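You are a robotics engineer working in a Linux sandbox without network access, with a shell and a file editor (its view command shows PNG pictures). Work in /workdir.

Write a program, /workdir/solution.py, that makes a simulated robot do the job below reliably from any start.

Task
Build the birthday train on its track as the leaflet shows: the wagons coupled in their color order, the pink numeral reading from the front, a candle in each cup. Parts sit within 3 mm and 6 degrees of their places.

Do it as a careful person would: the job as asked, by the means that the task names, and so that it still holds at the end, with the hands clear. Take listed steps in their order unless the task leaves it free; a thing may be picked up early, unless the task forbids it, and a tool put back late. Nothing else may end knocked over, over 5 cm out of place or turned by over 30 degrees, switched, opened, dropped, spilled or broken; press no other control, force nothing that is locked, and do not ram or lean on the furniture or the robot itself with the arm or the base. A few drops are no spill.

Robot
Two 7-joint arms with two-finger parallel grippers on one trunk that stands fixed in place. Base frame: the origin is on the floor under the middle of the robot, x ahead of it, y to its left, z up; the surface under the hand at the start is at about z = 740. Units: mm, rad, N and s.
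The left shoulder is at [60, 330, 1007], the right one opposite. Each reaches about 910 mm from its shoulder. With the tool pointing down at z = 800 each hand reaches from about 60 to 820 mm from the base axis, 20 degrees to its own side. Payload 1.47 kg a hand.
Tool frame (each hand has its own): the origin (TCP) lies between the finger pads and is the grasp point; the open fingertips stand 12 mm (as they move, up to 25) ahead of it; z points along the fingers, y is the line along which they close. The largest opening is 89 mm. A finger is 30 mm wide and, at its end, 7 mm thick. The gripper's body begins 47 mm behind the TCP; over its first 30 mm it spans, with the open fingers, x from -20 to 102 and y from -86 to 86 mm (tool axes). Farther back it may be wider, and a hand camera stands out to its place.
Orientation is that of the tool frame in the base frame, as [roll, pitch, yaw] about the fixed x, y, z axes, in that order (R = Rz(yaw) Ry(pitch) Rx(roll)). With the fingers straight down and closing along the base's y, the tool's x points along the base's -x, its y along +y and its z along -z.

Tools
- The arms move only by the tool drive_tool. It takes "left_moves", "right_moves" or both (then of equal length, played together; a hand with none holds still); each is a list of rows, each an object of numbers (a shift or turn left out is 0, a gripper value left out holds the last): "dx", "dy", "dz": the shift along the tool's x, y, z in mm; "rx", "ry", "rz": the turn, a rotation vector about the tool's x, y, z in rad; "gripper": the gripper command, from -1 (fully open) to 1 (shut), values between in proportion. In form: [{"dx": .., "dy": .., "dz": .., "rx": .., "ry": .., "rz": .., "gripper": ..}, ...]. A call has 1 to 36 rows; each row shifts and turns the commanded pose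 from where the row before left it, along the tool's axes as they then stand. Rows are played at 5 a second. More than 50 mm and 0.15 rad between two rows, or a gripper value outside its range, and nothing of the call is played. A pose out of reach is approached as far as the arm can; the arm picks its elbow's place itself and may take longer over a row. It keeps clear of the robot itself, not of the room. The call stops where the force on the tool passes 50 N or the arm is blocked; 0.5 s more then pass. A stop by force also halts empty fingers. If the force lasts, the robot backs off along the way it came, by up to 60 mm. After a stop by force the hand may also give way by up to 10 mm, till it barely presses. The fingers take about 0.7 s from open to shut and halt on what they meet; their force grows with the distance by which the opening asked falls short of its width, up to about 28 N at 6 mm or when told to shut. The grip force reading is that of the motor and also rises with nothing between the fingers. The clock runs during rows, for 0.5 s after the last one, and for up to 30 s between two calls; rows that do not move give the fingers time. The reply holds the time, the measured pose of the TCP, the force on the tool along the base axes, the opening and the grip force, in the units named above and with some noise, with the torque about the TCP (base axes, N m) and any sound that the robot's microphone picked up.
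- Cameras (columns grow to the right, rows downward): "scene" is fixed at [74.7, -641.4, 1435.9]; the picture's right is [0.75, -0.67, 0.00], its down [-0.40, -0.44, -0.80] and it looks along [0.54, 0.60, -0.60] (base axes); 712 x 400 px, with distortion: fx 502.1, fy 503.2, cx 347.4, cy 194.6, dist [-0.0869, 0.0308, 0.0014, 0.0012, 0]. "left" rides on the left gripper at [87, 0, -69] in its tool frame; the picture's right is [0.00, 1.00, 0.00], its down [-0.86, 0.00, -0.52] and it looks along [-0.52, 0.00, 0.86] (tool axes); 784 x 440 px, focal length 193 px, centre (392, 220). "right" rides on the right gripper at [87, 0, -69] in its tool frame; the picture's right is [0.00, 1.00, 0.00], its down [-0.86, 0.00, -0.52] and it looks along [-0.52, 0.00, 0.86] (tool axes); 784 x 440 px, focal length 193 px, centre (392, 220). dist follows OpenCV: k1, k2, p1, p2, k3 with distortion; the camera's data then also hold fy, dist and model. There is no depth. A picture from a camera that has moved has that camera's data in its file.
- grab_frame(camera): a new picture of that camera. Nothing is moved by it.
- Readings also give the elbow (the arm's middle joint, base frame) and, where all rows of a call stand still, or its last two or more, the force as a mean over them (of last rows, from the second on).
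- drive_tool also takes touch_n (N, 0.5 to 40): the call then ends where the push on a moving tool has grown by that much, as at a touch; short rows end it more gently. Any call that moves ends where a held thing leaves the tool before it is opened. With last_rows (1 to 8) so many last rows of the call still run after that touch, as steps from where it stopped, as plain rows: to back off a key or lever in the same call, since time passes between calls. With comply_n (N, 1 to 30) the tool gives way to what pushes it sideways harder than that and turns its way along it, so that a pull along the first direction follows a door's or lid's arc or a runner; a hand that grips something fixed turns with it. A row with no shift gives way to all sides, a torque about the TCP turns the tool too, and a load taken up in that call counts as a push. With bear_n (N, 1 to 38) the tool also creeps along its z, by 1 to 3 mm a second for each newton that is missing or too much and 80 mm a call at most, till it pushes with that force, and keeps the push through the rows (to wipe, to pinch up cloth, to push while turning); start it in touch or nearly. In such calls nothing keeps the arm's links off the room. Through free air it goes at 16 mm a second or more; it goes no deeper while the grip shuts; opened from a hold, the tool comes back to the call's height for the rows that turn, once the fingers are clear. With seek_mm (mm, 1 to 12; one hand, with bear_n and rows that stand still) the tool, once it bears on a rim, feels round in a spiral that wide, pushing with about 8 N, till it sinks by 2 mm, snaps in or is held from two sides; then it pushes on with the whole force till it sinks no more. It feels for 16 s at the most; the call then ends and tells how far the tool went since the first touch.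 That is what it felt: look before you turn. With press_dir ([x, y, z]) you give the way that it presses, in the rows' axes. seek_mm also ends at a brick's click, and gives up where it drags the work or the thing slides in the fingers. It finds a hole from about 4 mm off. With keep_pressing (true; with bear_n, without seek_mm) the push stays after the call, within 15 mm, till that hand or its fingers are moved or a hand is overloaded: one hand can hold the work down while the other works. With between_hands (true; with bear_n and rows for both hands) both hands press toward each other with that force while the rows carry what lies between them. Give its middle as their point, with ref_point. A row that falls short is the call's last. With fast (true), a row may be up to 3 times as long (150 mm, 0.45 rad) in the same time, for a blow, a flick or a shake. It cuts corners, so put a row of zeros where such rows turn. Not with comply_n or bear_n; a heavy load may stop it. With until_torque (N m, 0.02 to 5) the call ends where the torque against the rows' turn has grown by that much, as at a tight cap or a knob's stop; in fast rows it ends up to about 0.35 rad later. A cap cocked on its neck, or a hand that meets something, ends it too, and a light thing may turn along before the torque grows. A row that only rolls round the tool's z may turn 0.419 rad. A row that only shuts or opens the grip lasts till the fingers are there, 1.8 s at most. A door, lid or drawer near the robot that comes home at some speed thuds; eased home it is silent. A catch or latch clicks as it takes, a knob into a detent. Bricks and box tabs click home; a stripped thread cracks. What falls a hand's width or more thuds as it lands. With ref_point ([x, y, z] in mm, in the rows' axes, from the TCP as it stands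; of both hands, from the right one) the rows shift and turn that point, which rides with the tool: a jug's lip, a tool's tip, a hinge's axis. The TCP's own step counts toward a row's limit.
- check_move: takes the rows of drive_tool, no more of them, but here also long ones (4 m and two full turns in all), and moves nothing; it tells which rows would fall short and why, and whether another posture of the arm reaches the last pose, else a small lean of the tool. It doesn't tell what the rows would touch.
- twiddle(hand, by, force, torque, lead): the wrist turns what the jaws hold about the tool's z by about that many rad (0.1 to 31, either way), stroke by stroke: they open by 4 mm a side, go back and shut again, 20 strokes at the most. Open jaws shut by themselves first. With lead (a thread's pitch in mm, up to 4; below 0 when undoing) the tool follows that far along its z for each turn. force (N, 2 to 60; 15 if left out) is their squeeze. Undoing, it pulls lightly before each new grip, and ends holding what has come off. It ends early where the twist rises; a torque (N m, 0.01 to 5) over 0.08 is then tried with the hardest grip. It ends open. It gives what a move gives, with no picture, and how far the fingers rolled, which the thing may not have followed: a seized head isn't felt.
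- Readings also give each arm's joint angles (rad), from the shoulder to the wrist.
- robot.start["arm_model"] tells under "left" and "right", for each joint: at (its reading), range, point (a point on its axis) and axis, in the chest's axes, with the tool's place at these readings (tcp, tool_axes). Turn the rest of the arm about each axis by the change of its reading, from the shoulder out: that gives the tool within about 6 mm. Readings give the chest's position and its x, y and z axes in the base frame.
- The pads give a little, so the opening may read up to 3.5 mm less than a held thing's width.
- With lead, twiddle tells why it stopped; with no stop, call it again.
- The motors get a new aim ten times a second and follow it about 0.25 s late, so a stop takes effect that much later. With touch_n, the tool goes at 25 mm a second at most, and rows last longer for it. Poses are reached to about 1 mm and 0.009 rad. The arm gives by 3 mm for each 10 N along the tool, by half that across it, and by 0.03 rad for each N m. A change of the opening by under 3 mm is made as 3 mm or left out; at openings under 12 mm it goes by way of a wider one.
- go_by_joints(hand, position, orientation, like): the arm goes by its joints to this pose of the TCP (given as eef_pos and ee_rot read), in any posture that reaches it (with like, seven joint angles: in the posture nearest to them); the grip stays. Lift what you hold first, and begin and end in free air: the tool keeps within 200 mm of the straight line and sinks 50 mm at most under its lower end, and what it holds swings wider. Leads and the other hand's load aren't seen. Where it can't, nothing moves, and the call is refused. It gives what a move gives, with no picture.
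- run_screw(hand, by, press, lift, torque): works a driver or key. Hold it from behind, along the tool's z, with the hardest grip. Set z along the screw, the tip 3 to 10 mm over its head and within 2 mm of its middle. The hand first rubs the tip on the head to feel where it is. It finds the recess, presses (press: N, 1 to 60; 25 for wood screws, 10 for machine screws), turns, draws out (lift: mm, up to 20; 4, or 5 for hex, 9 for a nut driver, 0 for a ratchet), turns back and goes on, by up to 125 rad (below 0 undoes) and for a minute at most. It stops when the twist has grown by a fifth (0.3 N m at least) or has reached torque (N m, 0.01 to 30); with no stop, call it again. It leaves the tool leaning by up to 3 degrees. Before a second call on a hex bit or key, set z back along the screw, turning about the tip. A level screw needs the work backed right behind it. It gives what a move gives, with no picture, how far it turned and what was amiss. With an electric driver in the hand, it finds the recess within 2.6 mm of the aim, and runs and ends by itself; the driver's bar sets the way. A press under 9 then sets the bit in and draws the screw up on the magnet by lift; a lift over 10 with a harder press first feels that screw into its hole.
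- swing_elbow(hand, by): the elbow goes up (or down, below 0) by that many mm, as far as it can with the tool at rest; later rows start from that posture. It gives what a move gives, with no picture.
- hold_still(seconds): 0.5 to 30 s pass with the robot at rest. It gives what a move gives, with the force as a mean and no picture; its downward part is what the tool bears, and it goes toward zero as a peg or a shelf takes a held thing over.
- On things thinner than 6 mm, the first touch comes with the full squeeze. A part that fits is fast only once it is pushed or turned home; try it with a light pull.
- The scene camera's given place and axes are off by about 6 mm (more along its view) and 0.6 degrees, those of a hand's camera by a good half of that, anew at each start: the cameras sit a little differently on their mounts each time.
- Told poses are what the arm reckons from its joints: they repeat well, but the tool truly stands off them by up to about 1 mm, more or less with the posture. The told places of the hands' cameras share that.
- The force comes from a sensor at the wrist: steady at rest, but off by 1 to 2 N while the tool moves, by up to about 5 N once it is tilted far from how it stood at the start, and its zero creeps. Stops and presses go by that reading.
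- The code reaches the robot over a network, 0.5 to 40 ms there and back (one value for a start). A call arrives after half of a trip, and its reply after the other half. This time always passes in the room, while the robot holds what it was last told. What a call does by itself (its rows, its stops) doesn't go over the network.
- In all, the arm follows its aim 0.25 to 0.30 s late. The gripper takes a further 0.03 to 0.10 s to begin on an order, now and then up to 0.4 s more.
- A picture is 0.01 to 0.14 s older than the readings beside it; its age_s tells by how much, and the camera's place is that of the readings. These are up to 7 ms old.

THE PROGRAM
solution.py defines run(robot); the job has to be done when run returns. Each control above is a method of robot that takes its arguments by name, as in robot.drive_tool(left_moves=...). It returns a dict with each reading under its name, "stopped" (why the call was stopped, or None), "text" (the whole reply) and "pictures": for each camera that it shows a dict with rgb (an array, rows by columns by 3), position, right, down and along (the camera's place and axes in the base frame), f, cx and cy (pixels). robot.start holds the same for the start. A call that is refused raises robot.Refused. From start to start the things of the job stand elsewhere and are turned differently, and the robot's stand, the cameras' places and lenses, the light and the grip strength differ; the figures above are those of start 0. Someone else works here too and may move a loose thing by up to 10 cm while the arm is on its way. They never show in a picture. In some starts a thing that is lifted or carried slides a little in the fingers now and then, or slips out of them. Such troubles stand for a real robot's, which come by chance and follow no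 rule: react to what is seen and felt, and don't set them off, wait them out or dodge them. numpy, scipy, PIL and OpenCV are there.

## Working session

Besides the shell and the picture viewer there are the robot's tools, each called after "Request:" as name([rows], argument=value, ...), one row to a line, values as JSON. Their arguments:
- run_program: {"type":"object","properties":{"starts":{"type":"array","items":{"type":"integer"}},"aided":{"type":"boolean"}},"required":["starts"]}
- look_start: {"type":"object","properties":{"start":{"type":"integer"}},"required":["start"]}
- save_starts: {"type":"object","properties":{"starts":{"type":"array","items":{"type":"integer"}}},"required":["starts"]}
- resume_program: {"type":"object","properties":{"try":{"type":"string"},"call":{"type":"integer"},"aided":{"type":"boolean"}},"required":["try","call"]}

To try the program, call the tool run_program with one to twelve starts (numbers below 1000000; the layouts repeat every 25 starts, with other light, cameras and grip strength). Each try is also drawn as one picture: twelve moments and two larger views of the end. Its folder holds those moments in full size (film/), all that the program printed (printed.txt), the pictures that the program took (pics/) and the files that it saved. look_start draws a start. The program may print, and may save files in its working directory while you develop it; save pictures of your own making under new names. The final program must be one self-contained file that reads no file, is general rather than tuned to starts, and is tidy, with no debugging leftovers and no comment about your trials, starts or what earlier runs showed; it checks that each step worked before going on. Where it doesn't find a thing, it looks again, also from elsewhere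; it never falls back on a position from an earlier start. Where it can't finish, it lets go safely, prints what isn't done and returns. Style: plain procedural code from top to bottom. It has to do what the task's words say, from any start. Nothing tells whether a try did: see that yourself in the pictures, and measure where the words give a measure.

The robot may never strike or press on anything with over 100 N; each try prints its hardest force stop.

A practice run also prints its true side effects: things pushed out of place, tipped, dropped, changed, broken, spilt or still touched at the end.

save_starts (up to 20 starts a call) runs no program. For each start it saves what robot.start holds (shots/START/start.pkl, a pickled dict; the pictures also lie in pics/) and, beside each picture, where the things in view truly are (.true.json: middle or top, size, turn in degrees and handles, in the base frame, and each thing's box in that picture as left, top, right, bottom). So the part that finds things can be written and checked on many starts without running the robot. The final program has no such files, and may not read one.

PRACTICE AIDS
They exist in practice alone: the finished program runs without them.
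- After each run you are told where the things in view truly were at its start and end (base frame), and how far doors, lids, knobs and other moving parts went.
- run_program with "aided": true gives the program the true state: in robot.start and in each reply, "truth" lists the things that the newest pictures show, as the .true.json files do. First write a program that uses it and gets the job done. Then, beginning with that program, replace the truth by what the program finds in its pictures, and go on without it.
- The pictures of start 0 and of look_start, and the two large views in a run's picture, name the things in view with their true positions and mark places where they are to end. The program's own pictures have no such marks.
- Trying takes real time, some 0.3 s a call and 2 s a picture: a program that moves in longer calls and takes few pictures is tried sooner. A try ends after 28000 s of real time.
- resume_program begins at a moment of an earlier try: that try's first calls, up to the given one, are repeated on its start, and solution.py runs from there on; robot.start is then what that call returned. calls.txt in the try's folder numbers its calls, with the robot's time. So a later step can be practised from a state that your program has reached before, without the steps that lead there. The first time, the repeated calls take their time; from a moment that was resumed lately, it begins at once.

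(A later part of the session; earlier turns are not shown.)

```bash
cd /workdir && cat src/c_fit* src/d_search*
```

```text
# ---------------------------------------------------------------- fitting a shape to edges

TRIALS = np.random.default_rng(0).standard_normal((3000, 6)) * np.linspace(0, 1.3, 3000)[:, None] ** 0.25


def hidden(model, pose, points, eye, own=None):
    """Which points lie inside or behind the model, as seen from eye; own is each point's own piece."""
    points, eye = carry(inverse(pose), points), carry(inverse(pose), eye)
    slope = (eye - points) @ model['planes'][:, :3].T
    reach = (model['planes'][:, 3] + 0.1 - points @ model['planes'][:, :3].T) / np.where(slope == 0, 1e-9, slope)
    enter = np.maximum.reduceat(np.where(slope < 0, reach, 0), model['first'], axis=1)
    leave = np.minimum.reduceat(np.where(slope >= 0, reach, 1), model['first'], axis=1)
    crossed = leave > np.maximum(enter, 0)
    if own is not None:
        crossed &= own[:, None] != np.arange(crossed.shape[1])
    return crossed.any(1)


def image_normals(view, points, tangents):
    along = project(view, points + 0.1 * tangents) - project(view, points)
    return unit(along)[:, ::-1] * [-1, 1], length(along) / 0.1


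def seen_edges(view, model, pose, others):
    """Points along the model's edges that this view can see, with their outward normals in the picture."""
    eye = view['pose'][:3, 3]
    sight = unit(carry(inverse(pose), eye) - (model['a'] + model['b']) / 2)
    facing, other = (sight * model['face']).sum(1), (sight * model['other']).sum(1)
    border = (facing > 0) != (other > 0)
    shown = border | (model['sharp'] & (facing > 0.12) & (other > 0.12))
    spans = length(model['b'] - model['a']) * shown * np.where(model['colour'] == 'wood', 0.25, 1)
    ends = np.cumsum(spans)
    step = max(2 * length(eye - pose[:3, 3]) / view['f'], ends[-1] / 700)
    marks = np.arange(step / 2, ends[-1], step)
    edge = np.searchsorted(ends, marks)
    runs = (model['b'] - model['a'])[edge]
    points = carry(pose, model['b'][edge] - runs * ((ends[edge] - marks) / spans[edge])[:, None])
    pixels = project(view, points)
    normals, stretch = image_normals(view, points, unit(runs) @ pose[:3, :3].T)
    outward = project(view, points + 0.1 * (model['face'] + model['other'])[edge] @ pose[:3, :3].T) - pixels
    normals *= np.where((normals * outward).sum(1) < 0, -1, 1)[:, None]
    keep = (abs(pixels - view['centre']) < view['centre'] - 6).all(1) & (stretch > 0.1)
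    keep &= ~hidden(model, pose, points, eye, model['piece'][edge])
    for other_model, other_pose in [(view['gripper'], view['tool']), *others]:
        if length(carry(other_pose, other_model['middle']) - eye) - other_model['radius'] < length(points - eye).max():
            keep[keep] = ~hidden(other_model, other_pose, points[keep], eye)
    return points[keep], normals[keep], model['colour'][edge][keep], border[edge][keep]


def edge_profiles(view, pixels, normals, reach):
    """The picture's contrast across each point, every half pixel from -reach to reach."""
    offsets = np.arange(-reach, reach + 0.1, 0.5)
    grid = pixels[:, None] + offsets[:, None] * normals[:, None]
    along = normals[:, None, ::-1] * [-1, 1]
    strips = [cv2.remap(view['rgb'], (grid + side * along).astype(np.float32), None, cv2.INTER_CUBIC,
                        borderMode=cv2.BORDER_REPLICATE) for side in (-0.8, 0, 0.8)]
    return 2 * length(gaussian_filter1d(np.mean(strips, 0), 1.2, axis=1, order=1)), grid


def nearest_peaks(contrast, appeal, radius):
    """The offset of the most likely edge within radius of each profile's middle, and its contrast."""
    middle = contrast.shape[1] // 2
    offsets = (np.arange(1, 2 * middle) - middle) / 2
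    peak = (contrast[:, 1:-1] > contrast[:, :-2]) & (contrast[:, 1:-1] >= contrast[:, 2:]) & (abs(offsets) <= radius)
    merit = peak * appeal[:, 1:-1] * np.exp(-(offsets / radius) ** 2)
    best, rows = merit.argmax(1), np.arange(len(contrast))
    before, at, after = (contrast[rows, best + i] for i in range(3))
    fraction = 0.25 * (before - after) / np.minimum(before - 2 * at + after, -1e-6)
    return offsets[best] + np.clip(fraction, -0.5, 0.5), at * (merit.max(1) > 0)


def pixel_gains(view, points, normals, pivot):
    """How far each point moves along its normal for a shift of the shape, and for a turn about pivot."""
    axes = view['pose'][:3, :3]
    local = (points - view['pose'][:3, 3]) @ axes
    toward = -(normals * local[:, :2]).sum(1) / local[:, 2]
    gain = view['f'] / local[:, 2:] * (np.column_stack([normals, toward]) @ axes.T)
    return np.hstack([gain, np.cross(points - pivot, gain)])


def edge_evidence(views, model, pose, others, pivot, reach):
    """Contrast, colour match, gains and border flags of all seen edge points, or None if few are seen."""
    found = []
    for view in views:
        points, normals, colours, border = seen_edges(view, model, pose, others)
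        if len(points) < 8:
            continue
        contrast, grid = edge_profiles(view, project(view, points), normals, reach)
        match = np.ones_like(contrast)
        for colour in set(colours[border]):
            chosen = border & (colours == colour)
            match[chosen] = lookup(view['colours'][colour], grid[chosen] - 1.5 * normals[chosen, None])
        found.append((contrast, match, pixel_gains(view, points, normals, pivot), border))
    return [np.concatenate(column) for column in zip(*found)] or None


def fit(views, kind, guess, spread, others=(), about=None):
    """The pose that best explains the edges, and the share of the outline that bears it out.

    spread tells how far the guess may be off, in mm along and degrees round the axes
    of the pose 'about' (by default the base axes, at the part's origin).
    """
    model, pose = SHAPES[kind], guess
    about = frame(*guess[:3, 3]) if about is None else about
    pivot = about[:3, 3]
    scale = np.kron(np.eye(2), about[:3, :3]) * np.append(spread[:3], np.radians(spread[3:]))
    state = np.zeros(6)
    for search, radius in ((1.0, 18), (0.25, 6), (0, 2.5), (0, 1.5), (0, 1.5)):
        evidence = edge_evidence(views, model, pose, others, pivot + scale[:3] @ state, int(radius) + 3)
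        if evidence is None:
            return guess, 0.0
        contrast, match, gains, border = evidence
        gains = gains @ scale
        appeal = np.sqrt(np.minimum(contrast, 30) / 30) * (0.4 + 0.6 * match)
        if search:
            steps = TRIALS * search
            index = np.rint(2 * gains @ steps.T + appeal.shape[1] // 2).astype(int).clip(0, appeal.shape[1] - 1)
            merit = np.take_along_axis(gaussian_filter1d(appeal, 0.5 + search, axis=1), index, 1).mean(0)
            state = state + steps[(merit - 0.003 * ((state + steps) ** 2).sum(1)).argmax()]
        else:
            offsets, strength = nearest_peaks(contrast, appeal, radius)
            step = np.zeros(6)
            for _ in range(4):
                misses = offsets - gains @ step
                weights = np.clip((strength - 2) / 12, 0, 1) / (1 + (misses / (0.3 * radius)) ** 2)
                weighted = gains.T * weights
                step = np.linalg.solve(weighted @ gains + np.eye(6), weighted @ offsets - state)
            state = state + step
        pose = shifted(turned(guess, scale[3:] @ state, pivot), scale[:3] @ state)
    agrees = (strength > 3) & (abs(misses) < 0.9)
    coloured = match[:, match.shape[1] // 2 - 2:match.shape[1] // 2 + 1].max(1) > 0
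    return pose, float((agrees * (0.4 + 0.6 * coloured))[border].sum() / max(border.sum(), 12))


def calibrate(pictures):
    """Where the camera truly sits on the hand, from the outline of the open gripper in these pictures."""
    stretches = np.vstack([GRIPPER_OUTLINE, GRIPPER_OUTLINE * [1, -1, 1, 1, -1, 1]])
    runs = np.repeat(stretches[:, 3:] - stretches[:, :3], 8, 0)
    points = np.repeat(stretches[:, :3], 8, 0) + runs * np.resize(np.arange(0.5, 8) / 8, len(runs))[:, None]
    view = dict(pose=CAMERA_MOUNT, f=pictures[0]['f'], centre=np.array([pictures[0]['cx'], pictures[0]['cy']]) - 0.5,
                rgb=np.mean([picture['rgb'] for picture in pictures], 0).astype(np.float32))
    dark = cv2.GaussianBlur(np.minimum(view['rgb'].mean(2), 70), (0, 0), 1.5)
    slopes = np.dstack([cv2.Sobel(dark, -1, 1, 0), cv2.Sobel(dark, -1, 0, 1)])
    shifts = np.array(list(itertools.product(np.arange(-14, 14.1), repeat=3)))
    across = lookup(slopes, project(view, points - shifts[:, None])) * image_normals(view, points, unit(runs))[0]
    state = np.append(shifts[abs(across.sum(2)).mean(1).argmax()], np.zeros(3))
    stiffness = np.diag([0.0025] * 3 + [1600.0] * 3)
    for radius in (4, 3, 2, 1.5, 1.5, 1.5):
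        view['pose'] = shifted(turned(CAMERA_MOUNT, state[3:], CAMERA_MOUNT[:3, 3]), state[:3])
        pixels, normals = project(view, points), image_normals(view, points, unit(runs))[0]
        contrast = edge_profiles(view, pixels, normals, 7)[0]
        offsets, strength = nearest_peaks(contrast, np.sqrt(contrast), radius)
        gains = -pixel_gains(view, points, normals, view['pose'][:3, 3])
        weighted = gains.T * (strength > 6) * (pixels[:, 1] < 435) / (1 + (offsets / (0.25 * radius)) ** 2)
        state += np.linalg.solve(weighted @ gains + stiffness, weighted @ offsets - stiffness @ state)
    mount = shifted(turned(CAMERA_MOUNT, state[3:], CAMERA_MOUNT[:3, 3]), state[:3])
    return mount, float(((strength > 6) & (abs(offsets) < 0.7)).mean())


# ---------------------------------------------------------------- searching for a part

ALIKE = {'gold': ('gold', 'yellow'), 'wood': ('wood', 'gold', 'yellow', 'orange'),
         'yellow': ('yellow', 'gold'), 'orange': ('orange', 'gold', 'red')}


def unexplained(view, colour, others):
    """Pixels that show neither the gripper nor a known thing's piece of about this colour."""
    mask = view['open'].copy()
    for model, pose in others:
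        if (carry(pose, model['middle']) - view['pose'][:3, 3]) @ view['pose'][:3, 2] > 30:
            mask &= 1 - silhouette(view, model, pose, 2, ALIKE.get(colour, (colour,)))
    return mask


def blob_places(views, kind, masks, tumbled):
    """Where blobs of about the colour and size of the part's first piece lie.

    That is just over the table, or for a tumbled part at the height on which the views agree.
    """
    colour, corners = SHAPES[kind]['solids'][0]
    sides = np.sort(np.ptp(corners, axis=0))
    coloured = [view['blobs'][colour] & mask for view, mask in zip(views, masks)]
    blurred = [cv2.blur(pixels * np.float32(1), (9, 9)) for pixels in coloured] if tumbled else []
    heights = range(6, 110, 2) if tumbled else [corners[:, 2].mean() * 0.8]
    places = []
    for view, pixels in zip(views, coloured):
        _, _, stats, centres = cv2.connectedComponentsWithStats(pixels)
        for area, centre in zip(stats[1:, 4], centres[1:]):
            if area < 8:
                continue
            ray = np.array([ray_point(view, centre, TABLE + height) for height in heights])
            support = sum((lookup(blur, project(other, ray))[:, 0] for other, blur in zip(views, blurred)
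                           if other is not view), np.zeros(len(ray)))
            place = ray[gaussian_filter1d(support, 3).argmax()]
            sight = place - view['pose'][:3, 3]
            size = area * (sight @ view['pose'][:3, 2]) ** 3 / length(sight) / view['f'] ** 2 / (sides[1] * sides[2])
            if 0.15 < size < 6 and length(sight) < 750 and (support.max() > 0.4 or not tumbled):
                places.append((length(sight) / np.sqrt(min(size, 0.8)), *place))
    kept = []
    for _, *place in sorted(places):
        if all(length(np.subtract(place, other)) > 14 for other in kept):
            kept.append(np.array(place))
    return kept


def window(view, kind, mask, place):
    """A small copy of the part's colours round a place, with the camera that goes with it."""
    model = SHAPES[kind]
    reach = min(model['radius'], 130) + 24
    cube = place + np.array(list(itertools.product((-reach, reach), (-reach, reach), (-20, 40))))
    pixels = project(view, cube).clip(-60, np.array(mask.shape[::-1]) + 60)
    corner, extent = pixels.min(0), np.maximum(np.ptp(pixels, axis=0), 8)
    zoom = min(1.0, (60 + reach / 2) / extent.max())
    colours = list(dict.fromkeys(colour for colour, _ in model['solids']))
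    layers = np.dstack([view['blobs'][colour] & mask for colour in colours[:3]] + [mask]).astype(np.float32)
    if zoom < 0.7:
        layers = cv2.blur(layers, (round(1 / zoom),) * 2)
    layers = cv2.warpAffine(layers, np.column_stack([np.eye(2), -corner]) * zoom, tuple((extent * zoom).astype(int) + 1))
    return dict(pose=view['pose'], f=view['f'] * zoom, centre=(view['centre'] - corner) * zoom,
                colours=colours[:3], layers=layers)


def likeness(patch, kind, pose, slack):
    """How well the shape covers its colours when moved by up to slack mm: (hits, area, best pose)."""
    model, eye, layers = SHAPES[kind], patch['pose'][:3, 3], patch['layers']
    labels = np.zeros(layers.shape[:2], np.uint8)
    solids = [(colour, carry(pose, points)) for colour, points in model['solids'] if colour in patch['colours']]
    for colour, points in sorted(solids, key=lambda solid: (solid[0] != 'wood', -length(solid[1].mean(0) - eye))):
        fill(labels, project(patch, points), 1 + patch['colours'].index(colour))
    halo = (cv2.dilate(labels, square(7)) > 0) & (labels == 0)
    stencil = [(labels == i + 1) - 0.7 * halo * (i == 0 or colour != 'black')
               for i, colour in enumerate(patch['colours'])]
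    middle = carry(pose, model['solids'][0][1]).mean(0)
    margin = int(np.clip(slack * patch['f'] / length(middle - eye), 1, 14))
    padded = cv2.copyMakeBorder(layers, margin, margin, margin, margin, cv2.BORDER_CONSTANT)
    hits = cv2.matchTemplate(padded, np.dstack(stencil + [-0.3 * (labels > 0)]).astype(np.float32), cv2.TM_CCORR)
    row, column = np.unravel_index(hits.argmax(), hits.shape)
    seen = (padded[row:row + labels.shape[0], column:column + labels.shape[1], -1] * (labels > 0)).sum()
    moved = ray_point(patch, project(patch, middle) + [column - margin, row - margin], middle[2])
    whole = max((labels > 0).sum(), 1)
    return (hits.max() + 0.3 * seen) / max(seen, 0.75 * whole), seen / whole, shifted(pose, moved - middle)


def resting_poses(kind, place):
    """For each way to rest on the table, the part's poses at this place."""
    return [[resting(kind, rest, yaw, *place[:2]) for yaw in distinct_yaws(kind, rest, 15)] for rest in RESTS[kind]]


def tumbled_poses(kind, place):
    """The part turned every way round this place."""
    poses = np.tile(np.eye(4), (300 if kind in ROUND else 500 if kind == 'cab' else 1600, 1, 1))
    poses[:, :3, :3] = Rotation.from_quat(TRIALS[-len(poses):, :4]).as_matrix()
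    return frame(*place) @ poses @ frame(*-SHAPES[kind]['solids'][0][1].mean(0))


def buried(kind, pose, others):
    """The share of the part that would lie in the table or inside other things."""
    points = carry(pose, np.vstack([(2 * corners + corners.mean(0)) / 3 for _, corners in SHAPES[kind]['solids']]))
    depths = [depth_in(model, carry(inverse(other), points)) for model, other in others]
    return (np.max([TABLE - points[:, 2], *depths], 0) > 0.5).mean()


def best_pose(views, masks, kind, place, others, tumbled):
    """The score and pose of the best match for the part at about this place."""
    def merit(index):
        ring = place + SHAPES[kind]['solids'][0][1].std(0).max() * TRIALS[-60:, :3] * [1, 1, 0.5]
        return lookup(views[index]['open'], project(views[index], ring)).mean() ** 3 / length(
            place - views[index]['pose'][:3, 3])

    def cover(pose, slack):
        trials = [likeness(patch, kind, pose, slack) for patch in patches]
        return np.average([trial[0] for trial in trials], weights=[trial[1] ** 2 + 1e-3 for trial in trials])

    ranked = sorted(range(len(views)), key=merit, reverse=True)
    chosen = [index for index in ranked[:3] if merit(index) > 0.5 * merit(ranked[0])]
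    if not chosen:
        return 0.0, None
    patches = [window(views[index], kind, masks[index], place) for index in chosen]
    leaders = []
    for poses in [tumbled_poses(kind, place)] if tumbled else resting_poses(kind, place):
        trials = best_first([likeness(patches[0], kind, pose, 20) for pose in poses])[:80 if tumbled else 5]
        leaders += best_first([(cover(pose, 6), pose) for _, _, pose in trials])[:8 if tumbled else 2]
    results = [(0.0, None)]
    for rough, pose in leaders:
        if rough > max(best_first(leaders)[0][0] - 0.2, 0.15):
            upright = pose[2, 2] > 0.999 and not tumbled
            tilt = 0.05 if upright else 6
            for spread in [(4, 4, 4, 12, 12, 12)] * tumbled + [(3, 3, 0.7 if upright else 1.7, tilt, tilt, 7)]:
                pose, quality = fit([views[index] for index in chosen], kind, pose, spread, others)
            score = 0.5 * cover(pose, 2) + 0.5 * quality + 0.03 * upright - 0.02 * tumbled
            results.append((score - 0.8 * buried(kind, pose, others) * (kind not in FIXTURES), pose))
    return best_first(results)[0]


def best_first(results):
    return sorted(results, key=lambda result: -result[0])


def search(views, kind, others, allowed, tumbled=False):
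    """Scores and poses, best first, of the parts of this kind that the views show where allowed(place) holds."""
    masks = [unexplained(view, SHAPES[kind]['solids'][0][0], others) for view in views]
    places = [place for place in blob_places(views, kind, masks, tumbled) if allowed(place)]
    found = []
    for score, pose in best_first([best_pose(views, masks, kind, place, others, tumbled) for place in places]):
        if score > 0.25 and all(length(middle_of(kind, pose) - middle_of(kind, other)) > 20 for _, other in found):
            found.append((score, pose))
    return found
```

```bash
cd /workdir && cat src/e_room* src/f_motion* src/g_plan*
```

```text
# ---------------------------------------------------------------- what stands in the way
# Maps hold heights over the table in cells of 1 mm: rows along x, columns along y.

MAP_SIZE = (1152, 1600)
MAP_CORNER = np.array([0.0, -800.0])


def cells(points):
    index = (np.asarray(points)[..., :2] - MAP_CORNER).astype(int)
    return index[..., 0].clip(0, MAP_SIZE[0] - 1), index[..., 1].clip(0, MAP_SIZE[1] - 1)


def heights_of(things):
    heights = np.zeros(MAP_SIZE, np.uint8)
    solids = [carry(thing['pose'], points) for thing in things for _, points in SHAPES[thing['kind']]['solids']]
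    for points in sorted(solids, key=lambda solid: solid[:, 2].max()):
        fill(heights, (points[:, :2] - MAP_CORNER)[:, ::-1], max(1, round(points[:, 2].max() - TABLE)))
    return heights


def bare_table(views):
    """The cells that these views show as bare table top."""
    x, y = np.mgrid[2:MAP_SIZE[0]:4, 2:MAP_SIZE[1]:4] + MAP_CORNER[:, None, None]
    grid = np.dstack([x, y, np.full(x.shape, TABLE)])
    bare = np.zeros(x.shape, np.uint8)
    for view in views:
        near = length(grid - view['pose'][:3, 3]) < 750
        bare |= lookup(view['colours']['table'] & view['open'], project(view, grid)) & near
    bare = cv2.morphologyEx(cv2.medianBlur(bare, 3), cv2.MORPH_OPEN, square(5))
    _, labels, stats, _ = cv2.connectedComponentsWithStats(bare, connectivity=4)
    largest = (labels == 1 + stats[1:, 4].argmax()) if len(stats) > 1 else bare
    return np.kron(largest, square(4)).astype(np.uint8)


def surroundings(bare, things):
    """Heights for the large areas that aren't the table: the leaning leaflet and all beyond the edges."""
    known = bare | (cv2.dilate(heights_of(things), square(21)) > 0)
    foreign = cv2.morphologyEx(1 - known, cv2.MORPH_OPEN, square(91)) > 0
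    rows = np.arange(MAP_SIZE[0])[:, None]
    last_table = np.maximum.accumulate(np.where(foreign, -1, rows), axis=0)
    heights = np.where(last_table < 0, 1, np.minimum(1.8 * (rows - last_table), 255))
    heights[:, (~foreign).sum(0) < 300] = 255
    return heights.astype(np.uint8)


def obstacle_maps(world, leave_out=None):
    """The heights of everything, widened for the fingers, for the hand's body and for the wrist."""
    heights = np.maximum(world['surroundings'], heights_of(known_things(world, leave_out)))
    return {name: cv2.dilate(heights, square(size)) for name, size in (('fingers', 5), ('body', 17), ('wrist', 101))}


def known_things(world, leave_out=None):
    return [thing for thing in world['things'] if thing['pose'] is not None and thing is not leave_out]


def shapes_of(things):
    return [(SHAPES[thing['kind']], thing['pose']) for thing in things]


def box_points(xs, ys, zs, spacing):
    """Points all over a box's surface."""
    axes = [np.linspace(lo, hi, int(np.ceil(abs(hi - lo) / spacing)) + 1) for lo, hi in (xs, ys, zs)]
    points = np.array(list(itertools.product(*axes)))
    return points[((points == points.min(0)) | (points == points.max(0))).any(1)]


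@functools.lru_cache(maxsize=None)
def hand_points(width, opening):
    """Points on the fingers, as they sweep between width and opening, and on the rest of the hand."""
    tip, inner, outer = fingertip(max(width, 18)), width / 2 + 1.5, opening / 2
    fingers = np.vstack([box_points((-15.5, 15.5), (inner, outer + 7.4), (tip - 13, tip), 6.5),
                         box_points((-15.5, 15.5), (inner, outer + 7.4), (tip - 42, tip - 23), 16),
                         box_points((-8, 8), (outer + 14, outer + 14), (tip - 35, tip - 11), 8)])
    links = np.vstack([box_points((-14, 14), (outer + out, outer + out), (tip - back, tip - back), 14)
                       for out, back in ((17, 38), (29, 50), (42, 62), (42, 76))])
    body = np.vstack([links, links * [1, -1, 1], box_points((-24, 24), (-48, 48), (-79, -47), 16),
                      box_points((-40, 40), (-50, 50), (-130, -90), 25), box_points((54, 102), (-30, 30), (-79, -47), 16)])
    return np.vstack([fingers, fingers * [1, -1, 1]]), body


def posture(shoulder, tools):
    """For the elbow-up arm: its stretch, the wrist's twist and bend, and points along wrist and forearm."""
    along = tools[:, :3, 2]
    hub = wrist = tools[:, :3, 3] - 247 * along
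    for _ in range(3):
        arm = wrist - shoulder
        stretch = length(arm)
        fold = np.arccos(np.clip((stretch ** 2 + 351 ** 2 - 298 ** 2) / (2 * 351 * stretch), -1, 1))
        slope = np.arcsin(arm[:, 2] / stretch) - fold - 0.22
        forearm = np.column_stack([unit(arm[:, :2]) * np.cos(slope)[:, None], np.sin(slope)])
        offset = unit(forearm - (forearm * along).sum(1)[:, None] * along)
        wrist = hub - 76 * offset
    twist = -np.arctan2((offset * tools[:, :3, 1]).sum(1), (offset * tools[:, :3, 0]).sum(1))
    bend = np.arccos((forearm * along).sum(1).clip(-1, 1))
    return length(wrist - shoulder), twist, bend, np.stack([hub, hub + 80 * along, wrist, wrist - 90 * forearm], 1)


def height_over(heights, tools, points):
    points = points @ tools[:, :3, :3].transpose(0, 2, 1) + tools[:, None, :3, 3]
    return (points[..., 2] - heights[cells(points)]).min(1) - TABLE


def clearance(world, maps, hand, tools, width, opening):
    """How far the hand could sink from each of these poses before it meets something."""
    fingers, body = hand_points(round(width), round(opening))
    arm = posture(world['shoulder'][hand], tools)[3]
    return np.min([height_over(maps['fingers'], tools, fingers), height_over(maps['body'], tools, body) - 4,
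                   (arm[..., 2] - maps['wrist'][cells(arm)]).min(1) - TABLE - 62], 0)


# ---------------------------------------------------------------- moving the arms

RESTING_JOINTS = [0, -0.5, 0, 2.4, 0, 1.25, 0]


def hand_pose(x, y, z, heading, lean=0.0):
    """The tool pointing down with its camera toward heading, the fingers leaning that way by lean."""
    return frame(x, y, z, heading, -lean, 180)


def raised(pose, height):
    return shifted(pose, (0, 0, height))


def tool_pose(world, hand):
    roll, pitch, yaw = np.degrees(world['state'][hand + '_ee_rot'])
    return frame(*world['state'][hand + '_eef_pos'], yaw, pitch, roll)


def finger_gap(world, hand):
    return world['state'][hand + '_finger_gap']


def wrist_twist(world, hand):
    model = world['robot'].start['arm_model'][hand]
    return world['state'][hand + '_joint angles'][6] * np.sign(np.dot(model['axis'][6], model['tool_axes'][2]))


def glide(world, hand, start, end, step, turn_step, twist=None):
    """Evenly spaced poses from start to end, turning the way round that the wrist allows."""
    if twist is None:
        twist = wrist_twist(world, hand)
    axis = np.cross(start[:3, 2], end[:3, 2])
    swing = unit(axis) * np.arctan2(length(axis), start[:3, 2] @ end[:3, 2])
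    rest = inverse(turned(start, swing, start[:3, 3])) @ end
    spin = np.arctan2(rest[1, 0], rest[0, 0])
    wanted = posture(world['shoulder'][hand], end[None])[1][0] - twist
    if abs(spin) > 0.5 or length(end[:3, 3] - start[:3, 3]) > 150:
        spin += 2 * np.pi * np.round((wanted - spin) / (2 * np.pi))
    shift = end[:3, 3] - start[:3, 3]
    count = int(np.ceil(max(length(shift) / step, np.hypot(spin, length(swing)) / turn_step, 1e-3)))
    return np.array([shifted(turned(start, swing * t, start[:3, 3]), shift * t) @ frame(yaw=np.degrees(spin * t))
                     for t in np.linspace(0, 1, count + 1)])


def rows_through(poses):
    steps = [inverse(before) @ after for before, after in zip(poses, poses[1:])]
    return [dict(zip(('dx', 'dy', 'dz', 'rx', 'ry', 'rz'), map(float, [*step[:3, 3], *turn_between(np.eye(4), step)])))
            for step in steps]


def play(world, hand, rows, **options):
    """Plays rows, and tells why they were stopped, if they were. Notices when the held part is gone."""
    for first in range(0, len(rows), 36):
        world['state'] = world['robot'].drive_tool(**{hand + '_moves': rows[first:first + 36]}, **options)
        if world['state']['stopped']:
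            break
    held = world['held']
    if held and finger_gap(world, hand) < held['width'] - 5:
        world['aim'][hand] = tool_pose(world, hand)
        held['thing']['lead'] = world['aim'][hand][:3, 3]
        world['held'] = None
        raise Setback('it slipped out of the fingers')
    return world['state']['stopped']


def follow(world, hand, poses):
    """Goes through the poses, the first of which is the present aim, and lets the arm settle."""
    stopped = play(world, hand, rows_through([*poses, poses[-1]]))
    if not stopped and length((tool_pose(world, hand) - poses[-1])[:3, 3]) > 1.8:
        stopped = play(world, hand, rows_through([poses[-1]] * 3))
    tool = tool_pose(world, hand)
    miss = (tool - poses[-1])[:3, 3]
    trust = 0.25 if length(miss) < 2 and not stopped else 1.0
    world['aim'][hand] = shifted(turned(poses[-1], trust * turn_between(poses[-1], tool), poses[-1][:3, 3]), trust * miss)
    if stopped or length(miss) > 8:
        raise Setback('the arm fell short' + (f' ({stopped})' if stopped else ''))


def move(world, hand, pose, step=20.0):
    follow(world, hand, glide(world, hand, world['aim'][hand], pose, step, 0.1))


def lower(world, hand, depth, step, force):
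    """Goes straight down by depth, or until the push reaches force. Tells whether it touched."""
    start = world['aim'][hand]
    poses = glide(world, hand, start, raised(start, -depth), step, 0.1)
    touched = play(world, hand, rows_through(poses), touch_n=force)
    world['aim'][hand] = raised(start, tool_pose(world, hand)[2, 3] - start[2, 3] if touched else -depth)
    return bool(touched)


def set_gap(world, hand, gap):
    play(world, hand, [{'gripper': float(np.clip(1 - gap / 44.4, -1, 1))}])


def travel(world, hand, end):
    """Goes to end over everything in the way, and no higher than needed."""
    held, start = world['held'], world['aim'][hand]
    maps = obstacle_maps(world, held and held['thing'])
    fine = glide(world, hand, start, end, 8, 0.03)
    gap = finger_gap(world, hand)
    room = clearance(world, maps, hand, fine, gap, gap) - (8 if held else 20)
    if held:
        model = SHAPES[held['thing']['kind']]
        load = carry(held['pose'], box_points(*zip(model['points'].min(0), model['points'].max(0)), 12))
        room = np.minimum(room, height_over(maps['body'], fine, load) - 12)
    needed = fine[:, 2, 3] + np.maximum(-room, 0)
    needed = np.minimum(np.maximum.accumulate(needed), np.maximum.accumulate(needed[::-1])[::-1])
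    corners = [*range(0, len(fine) - 1, 4), len(fine) - 1]
    way = [raised(fine[i], needed[max(i - 4, 0):i + 5].max() - fine[i, 2, 3]) for i in corners]
    poses = [start]
    for corner in [way[0], way[0], *way, way[-1], end]:
        poses += list(glide(world, hand, poses[-1], corner, 30 if held else 45, 0.14)[1:])
    follow(world, hand, poses)


def in_reach(world, hand, stops):
    """Whether the robot says that the hand can go through these poses, from where it is now."""
    poses, twist = [world['aim'][hand]], None
    for stop in stops:
        poses += list(glide(world, hand, poses[-1], stop, 250, 1.0, twist)[1:])
        twist = posture(world['shoulder'][hand], stop[None])[1][0]
    try:
        return 'fall short' not in world['robot'].check_move(**{hand + '_moves': rows_through(poses)})['text']
    except world['robot'].Refused:
        return False


def home(world, hand):
    x, y, _ = world['shoulder'][hand]
    return hand_pose(x + 280, y + 130 * HANDS[hand], TABLE + 260, 25 * HANDS[hand])


def settle_posture(world, hand):
    """Takes the empty hand home by its joints, elbow up and wrist in mid range. Begin in free air."""
    pose = home(world, hand)
    try:
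        world['state'] = world['robot'].go_by_joints(
            hand=hand, position=pose[:3, 3].tolist(), like=RESTING_JOINTS,
            orientation=Rotation.from_matrix(pose[:3, :3]).as_euler('xyz').tolist())
    except world['robot'].Refused:
        return False
    world['aim'][hand] = tool_pose(world, hand)
    return True


def park(world, hand):
    if length((world['aim'][hand] - home(world, hand))[:3, 3]) > 10:
        if not attempt(travel, world, hand, home(world, hand)):
            attempt(move, world, hand, raised(world['aim'][hand], max(0, TABLE + 200 - world['aim'][hand][2, 3])))
        if world['aim'][hand][2, 3] > TABLE + 180:
            settle_posture(world, hand)


def use_hand(world, hand):
    park(world, 'left' if hand == 'right' else 'right')


def look(world, hand):
    picture = world['robot'].grab_frame(camera=hand)['pictures'][hand]
    return make_view(picture, tool_pose(world, hand), world['mount'][hand], round(finger_gap(world, hand)))


# ---------------------------------------------------------------- choosing hand and grasp

# Where the pads take a part: the part's axis along which they close, the width there,
# the point between the pads, how far the fingertips reach past it, and a cost.
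GRIPS = {'boiler': [('y', 32, (0, 0, 25), 8, 0), ('x', 56, (0, 0, 25), -6.5, 2)],
         'cab': [('y', 40, (0, 0, 44.5), 10.5, 0), ('y', 35.4, (0, 0, 16), 8, 1.5), ('z', 46, (0, 0, 23), 4, 3)],
         'stack': [('y', 25, (0, 0, 27), 8, 0), ('y', 15.5, (0, 0, 2), 4, 2), ('z', 31.3, (0, 0, 15.6), 4, 3)],
         'cup': [('y', 22, (0, 0, 15.5), 4.3, 0), ('y', 22, (0, 0, 18), 2.5, 1.5), ('y', 16.2, (0, 0, 1), 1.5, 2),
                 ('z', 20, (0, 0, 10), 4, 3)],
         'candle': [('y', 12, (0, 0, 52), 10, 0), ('y', 12, (0, 0, 20), 4, 2), ('z', 71, (0, 0, 35.5), 4, 3.5)],
         'numeral': [('y', 12, (3, 0, 40), 10, 0), ('x', 40, (0, 0, 27.5), 8, 0.5), ('z', 64, (8, 0, 32), 4, 3)],
         **dict.fromkeys(WAGONS, [('y', 40, (0, 0, 26), 4.5, 0),
                                  *(('x', 80, (0, y, z), 5, 2) for y in (-14, 14) for z in (17, 24))])}
CLOSING = {'x': frame(yaw=90), 'y': frame(), 'z': frame(roll=90)}
# That point's offset from the pad's middle line, a limit to the fingertips' reach past it, and a cost.
PAD_PLACES = [(0, 99, 0), (7, 99, 0.5), (-7, 99, 0.5), (0, 3, 0.8), (4.5, 3, 0.9), (-4.5, 3, 0.9),
              (8, 3, 1.1), (-8, 3, 1.1), (12.5, 3, 1.6), (-12.5, 3, 1.6)]
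PITCHES = [quarter + angle for quarter in range(0, 360, 90) for angle in (0, 10, 20, 35, 45, 55, 70, 80)]
HOVER = 45.0
SLACK = 9.0


@functools.lru_cache(maxsize=None)
def grasps(kind):
    """The tool's poses in the part's frame at which only the pads meet it, their widths and costs."""
    model, found = SHAPES[kind], []
    for (axis, width, point, depth, cost), pitch, flip, (side, limit, extra) in itertools.product(
            GRIPS[kind], PITCHES, (0, 180), PAD_PLACES):
        tool = (frame(*point) @ CLOSING[axis] @ frame(pitch=pitch) @ frame(yaw=flip, roll=180)
                @ frame(side, 0, min(depth, limit) - fingertip(width)))
        points = carry(tool, np.vstack(hand_points(width, width + SLACK)))
        if (depth_in(model, points[length(points - model['middle']) < model['radius'] + 1]) < -0.7).all():
            found.append((tool, width, cost + extra))
    return tuple(map(np.array, zip(*found)))


def tool_costs(world, maps, hand, tools, widths):
    """How awkward each tool pose is for this hand; infinite where it is out of reach or meets something."""
    costs = np.full(len(tools), np.inf)
    tilt = np.degrees(np.arccos((-tools[:, 2, 2]).clip(-1, 1)))
    index = np.nonzero((tilt < 62) & (abs(tools[:, 2, 1]) < 0.55) & (tools[:, 1, 3] * HANDS[hand] > -330))[0]
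    stretch, twist, bend, _ = posture(world['shoulder'][hand], frame(z=HOVER) @ tools[index])
    costs[index] = np.where((stretch < 640) & (stretch > 220) & (abs(twist) < 2.8) & (bend > 0.3),
                            (tilt[index] / 35) ** 2 + 6 * tools[index, 2, 1] ** 2 + np.maximum(stretch - 610, 0) / 40
                            + 2 * np.maximum(abs(twist) - 2.2, 0) + 3 * np.maximum(0.6 - bend, 0), np.inf)
    for banned_hand, banned in world['banned']:
        if banned_hand == hand:
            costs[(length((tools - banned)[:, :3, 3]) < 30) & ((tools * banned)[:, :3, :3].sum((1, 2)) > 2.95)] = np.inf
    for width in set(widths):
        index = np.nonzero(np.isfinite(costs) & (widths == width))[0]
        room = clearance(world, maps, hand, tools[index], width, width + SLACK)
        costs[index] += np.where(room > 1.2, 0.15 * np.maximum(3 - room, 0), np.inf)
    return costs


def grasp_costs(world, maps, kind, poses):
    """For each hand and grasp: the least cost over these poses of the part, and which pose gives it."""
    tools, widths, _ = grasps(kind)
    everywhere = (np.array(poses)[:, None] @ tools).reshape(-1, 4, 4)
    costs = np.array([tool_costs(world, maps, hand, everywhere, np.tile(widths, len(poses))) for hand in HANDS])
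    costs = costs.reshape(2, len(poses), -1)
    return costs.min(1), costs.argmin(1)


def free_spots(world, maps, kind, near):
    """A few open places on the table, close to the points given."""
    bare = (maps['fingers'] == 0) & (cv2.morphologyEx(world['bare'], cv2.MORPH_CLOSE, square(91)) > 0)
    room = cv2.distanceTransform(bare.astype(np.uint8), cv2.DIST_L2, 3)
    spots = np.array(list(itertools.product(range(300, 700, 20), range(-480, 481, 20))), float)
    spare = room[cells(spots)] - SHAPES[kind]['radius']
    costs = sum(length(spots - point[:2]) for point in near) / 500 - np.minimum(spare, 110) / 80
    chosen = []
    for index in np.argsort(costs):
        if spare[index] > 25 and len(chosen) < 6 and all(length(spots[index] - spot) > 110 for spot, _ in chosen):
            chosen.append((spots[index], costs[index] - costs.min()))
    return chosen


def stopovers(world, maps, kind, pose, goal):
    """Poses in which the part may be set down on its way, with their costs."""
    rests = RESTS[kind][:1] if pose[2, 2] > 0.8 else RESTS[kind]
    return [(resting(kind, rest, yaw, *spot), cost + (rest != (0, 0)))
            for spot, cost in free_spots(world, maps, kind, (pose[:3, 3], goal[:3, 3]))
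            for rest in rests for yaw in distinct_yaws(kind, rest, 30)]


def plan_transfer(world, thing, goal):
    """The first leg of the cheapest way to get the part to its goal.

    A round part that stands on its head is first tipped over, just above the table.
    """
    kind, pose = thing['kind'], thing['pose']
    maps = obstacle_maps(world, thing)
    on_head = kind in ROUND and pose[2, 2] < -0.8
    for spot, _ in free_spots(world, maps, kind, [pose[:3, 3]])[:1] if on_head else []:
        goal = resting(kind, (105, 0), 0, *spot, TABLE + 8)
    tools, widths, grip_costs = grasps(kind)
    sources = look_alikes(kind, pose)
    if kind == 'boiler':
        pivot = frame(*GRIPS[kind][0][2])
        sources += [pose @ pivot @ frame(roll=roll) @ inverse(pivot) for roll in (-20, -13, -7, 7, 13, 20)]
    at_source, source_index = grasp_costs(world, maps, kind, sources)
    places = [goal]
    costs, choices = ([found] for found in grasp_costs(world, maps, kind, look_alikes(kind, goal)))
    onward = np.array(costs)
    if (at_source + costs[0] + grip_costs).min() > 6:
        extras = [0]
        for place, extra in stopovers(world, maps, kind, pose, goal):
            for column, entry in zip((places, extras, costs, choices),
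                                     (place, extra, *grasp_costs(world, maps, kind, look_alikes(kind, place, 30)))):
                column.append(entry)
        costs, remaining = np.array(costs), np.append(0, np.full(len(places) - 1, np.inf))
        for _ in range(4):
            onward = costs + remaining[:, None, None]
            remaining[1:] = ((costs + onward.min(0) + grip_costs).min((1, 2)) + extras + 4)[1:]
    total = at_source + onward.min(0) + grip_costs
    for side, hand in enumerate(HANDS):
        away = length((world['aim'][hand] - home(world, hand))[:3, 3]) > 10
        total[side] += abs(pose[1, 3] + goal[1, 3] - 2 * world['shoulder'][hand][1]) / 2000 - 0.15 * away
    side, grasp = np.unravel_index(total.argmin(), total.shape)
    if not np.isfinite(total[side, grasp]):
        lose(world, thing, 'no grasp gets it there')
    place = onward[:, side, grasp].argmin()
    source = sources[source_index[side, grasp]]
    thing['pose'] = nearest_alike(kind, pose, source)
    return dict(hand=list(HANDS)[side], width=widths[grasp], grasp=tools[grasp], final=place == 0 and not on_head,
                approach=inverse(thing['pose']) @ source @ tools[grasp],
                target=look_alikes(kind, places[place], 30 if place else 15)[choices[place][side, grasp]])


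def checked_plan(world, thing, goal):
    """A plan whose whole way the robot confirms."""
    for trial in range(12):
        plan = plan_transfer(world, thing, goal)
        hand = plan['hand']
        use_hand(world, hand)
        take, give = thing['pose'] @ plan['approach'], plan['target'] @ plan['grasp']
        there = [raised(take, HOVER + 10), take, raised(take, HOVER)]
        if in_reach(world, hand, [*there, raised(give, HOVER + 10), give]):
            return plan
        if length((world['aim'][hand] - home(world, hand))[:3, 3]) > 10 and trial == 0:
            park(world, hand)
        else:
            world['banned'].append((hand, give if in_reach(world, hand, there) else take))
    raise Setback('no way there is in reach')
```

```bash
cd /workdir && cat src/h_find* src/i_handle*
```

```text
# ---------------------------------------------------------------- keeping track of the things

LOOSE = ['purple', 'blue', 'orange', 'boiler', 'cab', 'numeral', 'stack'] + ['cup'] * 4
CANDLE_SEATS = [frame(x, 0, 6) for x in (-75, -25, 25, 75)]
# Survey poses for the left hand, as x, y, heading and lean; the right hand mirrors them.
SURVEYS = [[(380, 390, 0, 5), (600, 390, 0, 20), (600, 130, 0, 20), (380, 130, 0, 5)],
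           [(300, 430, 90, 25), (560, 430, 90, 25), (600, 200, 70, 10), (560, -20, -90, 10), (290, 60, -90, 15)]]
# Search scores that settle it or leave it possible, and the share of an outline that confirms a pose.
SURE, POSSIBLE, CONFIRMED = 0.7, 0.45, 0.4


def new_thing(kind):
    """lead is where to look if its pose is in doubt, step the step that placed it, parent what it sits on."""
    return dict(kind=kind, pose=None, lead=None, step=None, parent=None)


def things_of(world, kind):
    return [thing for thing in world['things'] if thing['kind'] == kind]


def relocate(world, thing, pose):
    """Gives a thing a new pose, and moves along what sits on it."""
    for child in known_things(world):
        if child['parent'] is thing:
            relocate(world, child, pose @ inverse(thing['pose']) @ child['pose'])
    thing['pose'] = pose


def doubt(world, thing):
    """Notes that a part, and what sits on it, has to be looked for again."""
    for child in known_things(world):
        if child['parent'] is thing:
            doubt(world, child)
    thing.update(lead=middle_of(thing['kind'], thing['pose']), parent=None, step=None)


def refresh(world, thing, views, spread=None):
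    """Fits a thing, after what it sits on, to new views. Tells whether they confirm it."""
    if thing['parent'] is not None:
        refresh(world, thing['parent'], views)
    if spread is None:
        play_room = 2.0 if thing['parent'] is None else 1.5 if thing['kind'] in WAGONS else 0.7
        spread = (play_room, play_room, 0.7 if thing['parent'] is None else 0.3, 0.05, 0.05,
                  0.4 if thing['kind'] == 'track' else 1.2)
    held = world['held']
    others = shapes_of(known_things(world, thing))
    if held:
        others.append((SHAPES[held['thing']['kind']], views[-1]['tool'] @ held['pose']))
    pose, quality = fit(views, thing['kind'], thing['pose'], spread, others)
    if quality > CONFIRMED:
        relocate(world, thing, nearest_alike(thing['kind'], pose, thing['pose']))
    return quality > CONFIRMED


def survey_pictures(world, hand, stations):
    use_hand(world, hand)
    set_gap(world, hand, 89)
    taken = []
    for x, y, heading, lean in stations:
        if attempt(travel, world, hand, hand_pose(x, y * HANDS[hand], TABLE + 260, heading * HANDS[hand], lean)):
            taken.append((world['robot'].grab_frame(camera=hand)['pictures'][hand], tool_pose(world, hand)))
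    return taken


def survey(world, stations):
    """Views of the whole table from both hands. The first ones also calibrate the cameras."""
    views = []
    for hand in reversed(HANDS):
        taken = survey_pictures(world, hand, stations)
        if taken and world['mount_quality'][hand] < 0.8:
            mount, quality = calibrate([picture for picture, _ in taken])
            if quality > world['mount_quality'][hand]:
                world['mount'][hand], world['mount_quality'][hand] = mount, quality
        views += [make_view(picture, tool, world['mount'][hand], 89) for picture, tool in taken]
    world['bare'] |= bare_table(views)
    world['surroundings'] = surroundings(world['bare'], known_things(world))
    return views


def search_table(world, views, kind, others, tumbled=False, near=None):
    def allowed(place):
        return world['surroundings'][cells(place)] < 110 and (near is None or length((place - near)[:2]) < 260)

    return search(views, kind, shapes_of(others), allowed, tumbled)


def take_stock(world, stations, leave_out=None):
    """Finds the track, the rack and the loose parts anew. Returns the views that it took."""
    views = survey(world, stations)
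    track, rack = world['things'][:2]
    for thing in (track, rack):
        found = search_table(world, views, thing['kind'], [track] if thing is rack and track['pose'] is not None else [])
        if found and found[0][0] > POSSIBLE:
            pose = found[0][1]
            if thing['pose'] is not None:
                relocate(world, thing, pose @ frame(yaw=180 * (thing is rack and pose[:3, 0] @ rack['pose'][:3, 0] < 0)))
                continue
            thing['pose'] = pose
            for candle, seat in zip(things_of(world, 'candle'), CANDLE_SEATS * (thing is rack)):
                candle.update(pose=pose @ seat, parent=rack)
    loose = [thing for thing in world['things'][2:] if thing['parent'] is None and thing is not leave_out]
    for thing in loose:
        thing.update(pose=None, lead=None)
    for kind in dict.fromkeys(thing['kind'] for thing in loose):
        found = search_table(world, views, kind, known_things(world))
        for thing, (score, pose) in zip([thing for thing in loose if thing['kind'] == kind], found):
            if score > POSSIBLE:
                thing.update(pose=pose, lead=None if score > SURE and pose[2, 2] > 0.999 else middle_of(kind, pose))
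    world['surroundings'] = surroundings(world['bare'], known_things(world))
    return views


def look_around(world, place):
    """Views of a place from three sides, with the hand that is nearer."""
    hand = min(HANDS, key=lambda name: length(world['shoulder'][name] - place))
    use_hand(world, hand)
    set_gap(world, hand, 89)
    outward = place[:2] - world['shoulder'][hand][:2]
    spot = world['shoulder'][hand][:2] + unit(outward) * np.clip(length(outward), 300, 640)
    bearing = np.degrees(np.arctan2(outward[1], outward[0]))
    turns = (110, 0, -110) if wrist_twist(world, hand) < 0 else (-110, 0, 110)
    return [look(world, hand) for turn in turns
            if attempt(travel, world, hand, hand_pose(*spot, TABLE + 160, bearing + turn, 12))]


def neighbours(world, place, reach):
    return [thing for thing in known_things(world)
            if length((carry(thing['pose'], SHAPES[thing['kind']]['points']) - place)[:, :2]).min() < reach]


def look_closely(world, kind, place, follow_up=True):
    """The score and pose of the best match for a lost part round a place, and the views that show it."""
    views = look_around(world, place)
    for thing in neighbours(world, place, 200):
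        refresh(world, thing, views)
    found = search_table(world, views, kind, known_things(world), near=place)
    if not found or found[0][0] < 0.82:
        found += search_table(world, views, kind, known_things(world), tumbled=True, near=place)
    score, pose = best_first([*found, (0.0, None)])[0]
    if follow_up and pose is not None and length((middle_of(kind, pose) - place)[:2]) > 110:
        return best_first([(score - 0.1, pose, views), look_closely(world, kind, middle_of(kind, pose), False)])[0]
    return score, pose, views


def find_again(world, thing):
    """Looks closely where a part was last. If that doesn't settle it, surveys the table for more leads."""
    kind, leads = thing['kind'], [] if thing['lead'] is None else [thing['lead']]
    thing.update(pose=None, lead=None)
    best = (0.0, None, [])
    for stations in [None, *SURVEYS]:
        if stations:
            views = take_stock(world, stations, thing)
            leads = [middle_of(kind, pose) for _, pose in search_table(world, views, kind, known_things(world))]
        for lead in leads[:3]:
            if best[0] < SURE:
                best = best_first([best, look_closely(world, kind, lead)])[0]
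        if best[0] > (POSSIBLE if stations else SURE):
            thing['pose'] = best[1]
            for other in neighbours(world, middle_of(kind, best[1]), 120):
                if other is not thing and other['kind'] not in ('track', 'rack') and not refresh(world, other, best[2]):
                    doubt(world, other)
            return
    raise Impasse('it is nowhere to be seen')


# ---------------------------------------------------------------- picking up and setting down

# How far over its seat a part first meets the rim, peg or pin that takes it.
ENTRY = {'boiler': 8, 'cab': 14, 'stack': 10.5, 'numeral': 8, 'cup': 8, 'candle': 15,
         **dict.fromkeys(WAGONS, 10.2)}
# Where to try when it doesn't go in: along and across the camera's line of sight.
TAPS = [(0, 0), (0, 0), (0.6, 0), (-0.6, 0), (0, 0.5), (0, -0.5), (0, 0), (1.1, 0), (-1.1, 0), (0.6, 0.6),
        (-0.6, -0.6), (0.6, -0.6), (-0.6, 0.6), (0, 1), (0, -1), (1.7, 0), (-1.7, 0), (0, 0), (1.2, 0.8),
        (-1.2, -0.8), (1.2, -0.8), (-1.2, 0.8), (2.5, 0), (-2.5, 0)]


def lose(world, thing, reason):
    doubt(world, thing)
    raise Setback(reason)


def sight(world, thing, view):
    """Fits the part to a view from close above, and gives up the plan if it isn't as expected."""
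    kind, before = thing['kind'], thing['pose']
    upright = before[2, 2] > 0.999
    spread = (3, 3, 0.7, 0.05, 0.05, 4) if upright and thing['parent'] is None else (2.5, 2.5, 1, 3, 3, 3)
    if not refresh(world, thing, [view], spread):
        lose(world, thing, 'it is no longer there')
    if kind in (*WAGONS, 'boiler') and upright:
        others = shapes_of(known_things(world, thing))
        this_way, other_way = (fit([view], kind, thing['pose'] @ frame(yaw=yaw), spread, others)[1] for yaw in (0, 180))
        if other_way > this_way + 0.04:
            lose(world, thing, 'it points the other way')


def pick_up(world, thing, plan):
    kind, hand, width = thing['kind'], plan['hand'], plan['width']
    maps = obstacle_maps(world, thing)
    take = thing['pose'] @ plan['approach']
    opening = next((width + spare for spare in (26, 18)
                    if clearance(world, maps, hand, take[None], width, width + spare)[0] > 1.2), width + SLACK)
    travel(world, hand, raised(take, HOVER))
    set_gap(world, hand, opening)
    views = [look(world, hand)]
    sight(world, thing, views[0])

    take = thing['pose'] @ plan['approach']
    move(world, hand, raised(take, HOVER - 12))
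    touched = lower(world, hand, HOVER - 12, 4, 5)
    if touched and world['aim'][hand][2, 3] - take[2, 3] > 3:
        lose(world, thing, 'the fingers met something on the way down')
    if touched:
        move(world, hand, raised(world['aim'][hand], 1.5))
    views.append(look(world, hand))
    before = thing['pose']
    tilt = 0.05 if before[2, 2] > 0.999 else 2
    confirmed = refresh(world, thing, views[1:], (2, 2, 0.3, tilt, tilt, 2))
    if not confirmed or apart(kind, thing['pose'], before)[0] > 3.5:
        lose(world, thing, 'it was moved')
    refresh(world, thing, views, (1, 1, 0.7, tilt, tilt, 1.5))
    take = thing['pose'] @ plan['approach']
    take = raised(take, world['aim'][hand][2, 3] - take[2, 3])
    if length((take - world['aim'][hand])[:3, 3]) > 0.8 or length(turn_between(take, world['aim'][hand])) > 0.02:
        move(world, hand, take)

    set_gap(world, hand, 0)
    if not width - 4 < finger_gap(world, hand) < width + 2.5:
        set_gap(world, hand, opening)
        lose(world, thing, 'the fingers closed on something else')
    in_hand, planned = inverse(tool_pose(world, hand)) @ thing['pose'], inverse(plan['grasp'])
    pivot = carry(in_hand, GRIPS[kind][0][2])
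    if kind != 'boiler':
        in_hand = turned(in_hand, turn_between(in_hand, planned) * [1, 0, 1], pivot)
    centring = (carry(planned, GRIPS[kind][0][2]) - pivot)[1]
    world['held'] = dict(thing=thing, hand=hand, width=width, pose=shifted(in_hand, (0, centring, 0)))
    thing.update(pose=None, parent=None, step=None)


def check_grip(world, view):
    """Measures how the part sits in the fingers, in case it has slid."""
    held = world['held']
    kind, tool = held['thing']['kind'], view['tool']
    believed, others = tool @ held['pose'], shapes_of(known_things(world))
    pads = tool @ frame(z=fingertip(held['width']) - 6)
    roll = 4 if kind in ('boiler', 'cab') else 1
    steady, steady_quality = fit([view], kind, believed, (0.3, 0.3, 0.3, roll / 2, 0.5, 0.5), others, pads)
    slid, slid_quality = fit([view], kind, believed, (2.5, 0.4, 3, roll, 6, 0.7), others, pads)
    held['pose'] = inverse(tool) @ nearest_alike(kind, slid if slid_quality > steady_quality + 0.08 else steady, believed)
    return max(steady_quality, slid_quality)


def hold_at(world, pose):
    """The tool pose that puts the held part at this pose."""
    return pose @ inverse(world['held']['pose'])


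def height_left(world, target):
    held = world['held']
    return (tool_pose(world, held['hand']) @ held['pose'] - target)[2, 3]


def let_go(world):
    held = world['held']
    hand, thing = held['hand'], held['thing']
    thing['pose'] = tool_pose(world, hand) @ held['pose']
    world['held'] = None
    set_gap(world, hand, held['width'] + SLACK)
    move(world, hand, raised(world['aim'][hand], HOVER), 12)


def set_down(world, target):
    """Sets the held part on the table."""
    hand, thing = world['held']['hand'], world['held']['thing']
    travel(world, hand, hold_at(world, raised(target, 14)))
    check_grip(world, look(world, hand))
    move(world, hand, hold_at(world, raised(target, 8)))
    lower(world, hand, 20, 1.5, 3)
    let_go(world)
    thing['pose'] = target
    if target[2, 2] < 0.999:
        doubt(world, thing)


def put_away(world):
    """Sets the held part down on the nearest free spot that suits the present grasp."""
    held = world['held']
    hand, kind = held['hand'], held['thing']['kind']
    maps, now = obstacle_maps(world), world['aim'][hand] @ held['pose']
    places = [(alike, cost + length(turn_between(alike, now)) / 3)
              for place, cost in stopovers(world, maps, kind, now, now) for alike in look_alikes(kind, place)]
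    tools = np.array([hold_at(world, place) for place, _ in places]).reshape(-1, 4, 4)
    costs = tool_costs(world, maps, hand, tools, np.full(len(tools), held['width'])) + [cost for _, cost in places]
    for index in np.argsort(costs)[:10]:
        if np.isfinite(costs[index]) and in_reach(world, hand, [raised(tools[index], HOVER), tools[index]]):
            set_down(world, places[index][0])
            return doubt(world, held['thing'])
    put_down_here(world)


def put_down_here(world):
    """Lowers the held part onto whatever is below, and lets go."""
    hand, thing = world['held']['hand'], world['held']['thing']
    lower(world, hand, world['aim'][hand][2, 3] - TABLE, 3, 3)
    thing['lead'] = world['aim'][hand][:3, 3]
    let_go(world)


def seat(world, step, planned):
    """Brings the held part over its place, and feels it in."""
    hand, kind = world['held']['hand'], step['kind']
    entry, support = ENTRY[kind], support_of(world, step)

    def aim_by_eye():
        view = look(world, hand)
        if not refresh(world, support, [view]):
            world['train_in_doubt'] = True
            raise Setback('its place is not as expected')
        check_grip(world, view)
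        return nearest_alike(kind, place_of(world, step), planned)

    travel(world, hand, hold_at(world, raised(planned, entry + 16)))
    target = aim_by_eye()
    for count, (along, across) in enumerate(TAPS):
        if count % 6 == 0:
            move(world, hand, hold_at(world, raised(target, entry + 6)))
            target = aim_by_eye()
        above = hold_at(world, raised(target, entry + 3)) @ frame(along, across)
        move(world, hand, above)
        lower(world, hand, entry + 7, 1.5, 3)
        if 2.5 < height_left(world, target) < entry - 2:
            lower(world, hand, height_left(world, target) + 3, 1.5, 8)
        if height_left(world, target) < 2.5:
            return
        move(world, hand, raised(world['aim'][hand], entry + 3 - height_left(world, target)))
    raise Setback('it does not go in')
```

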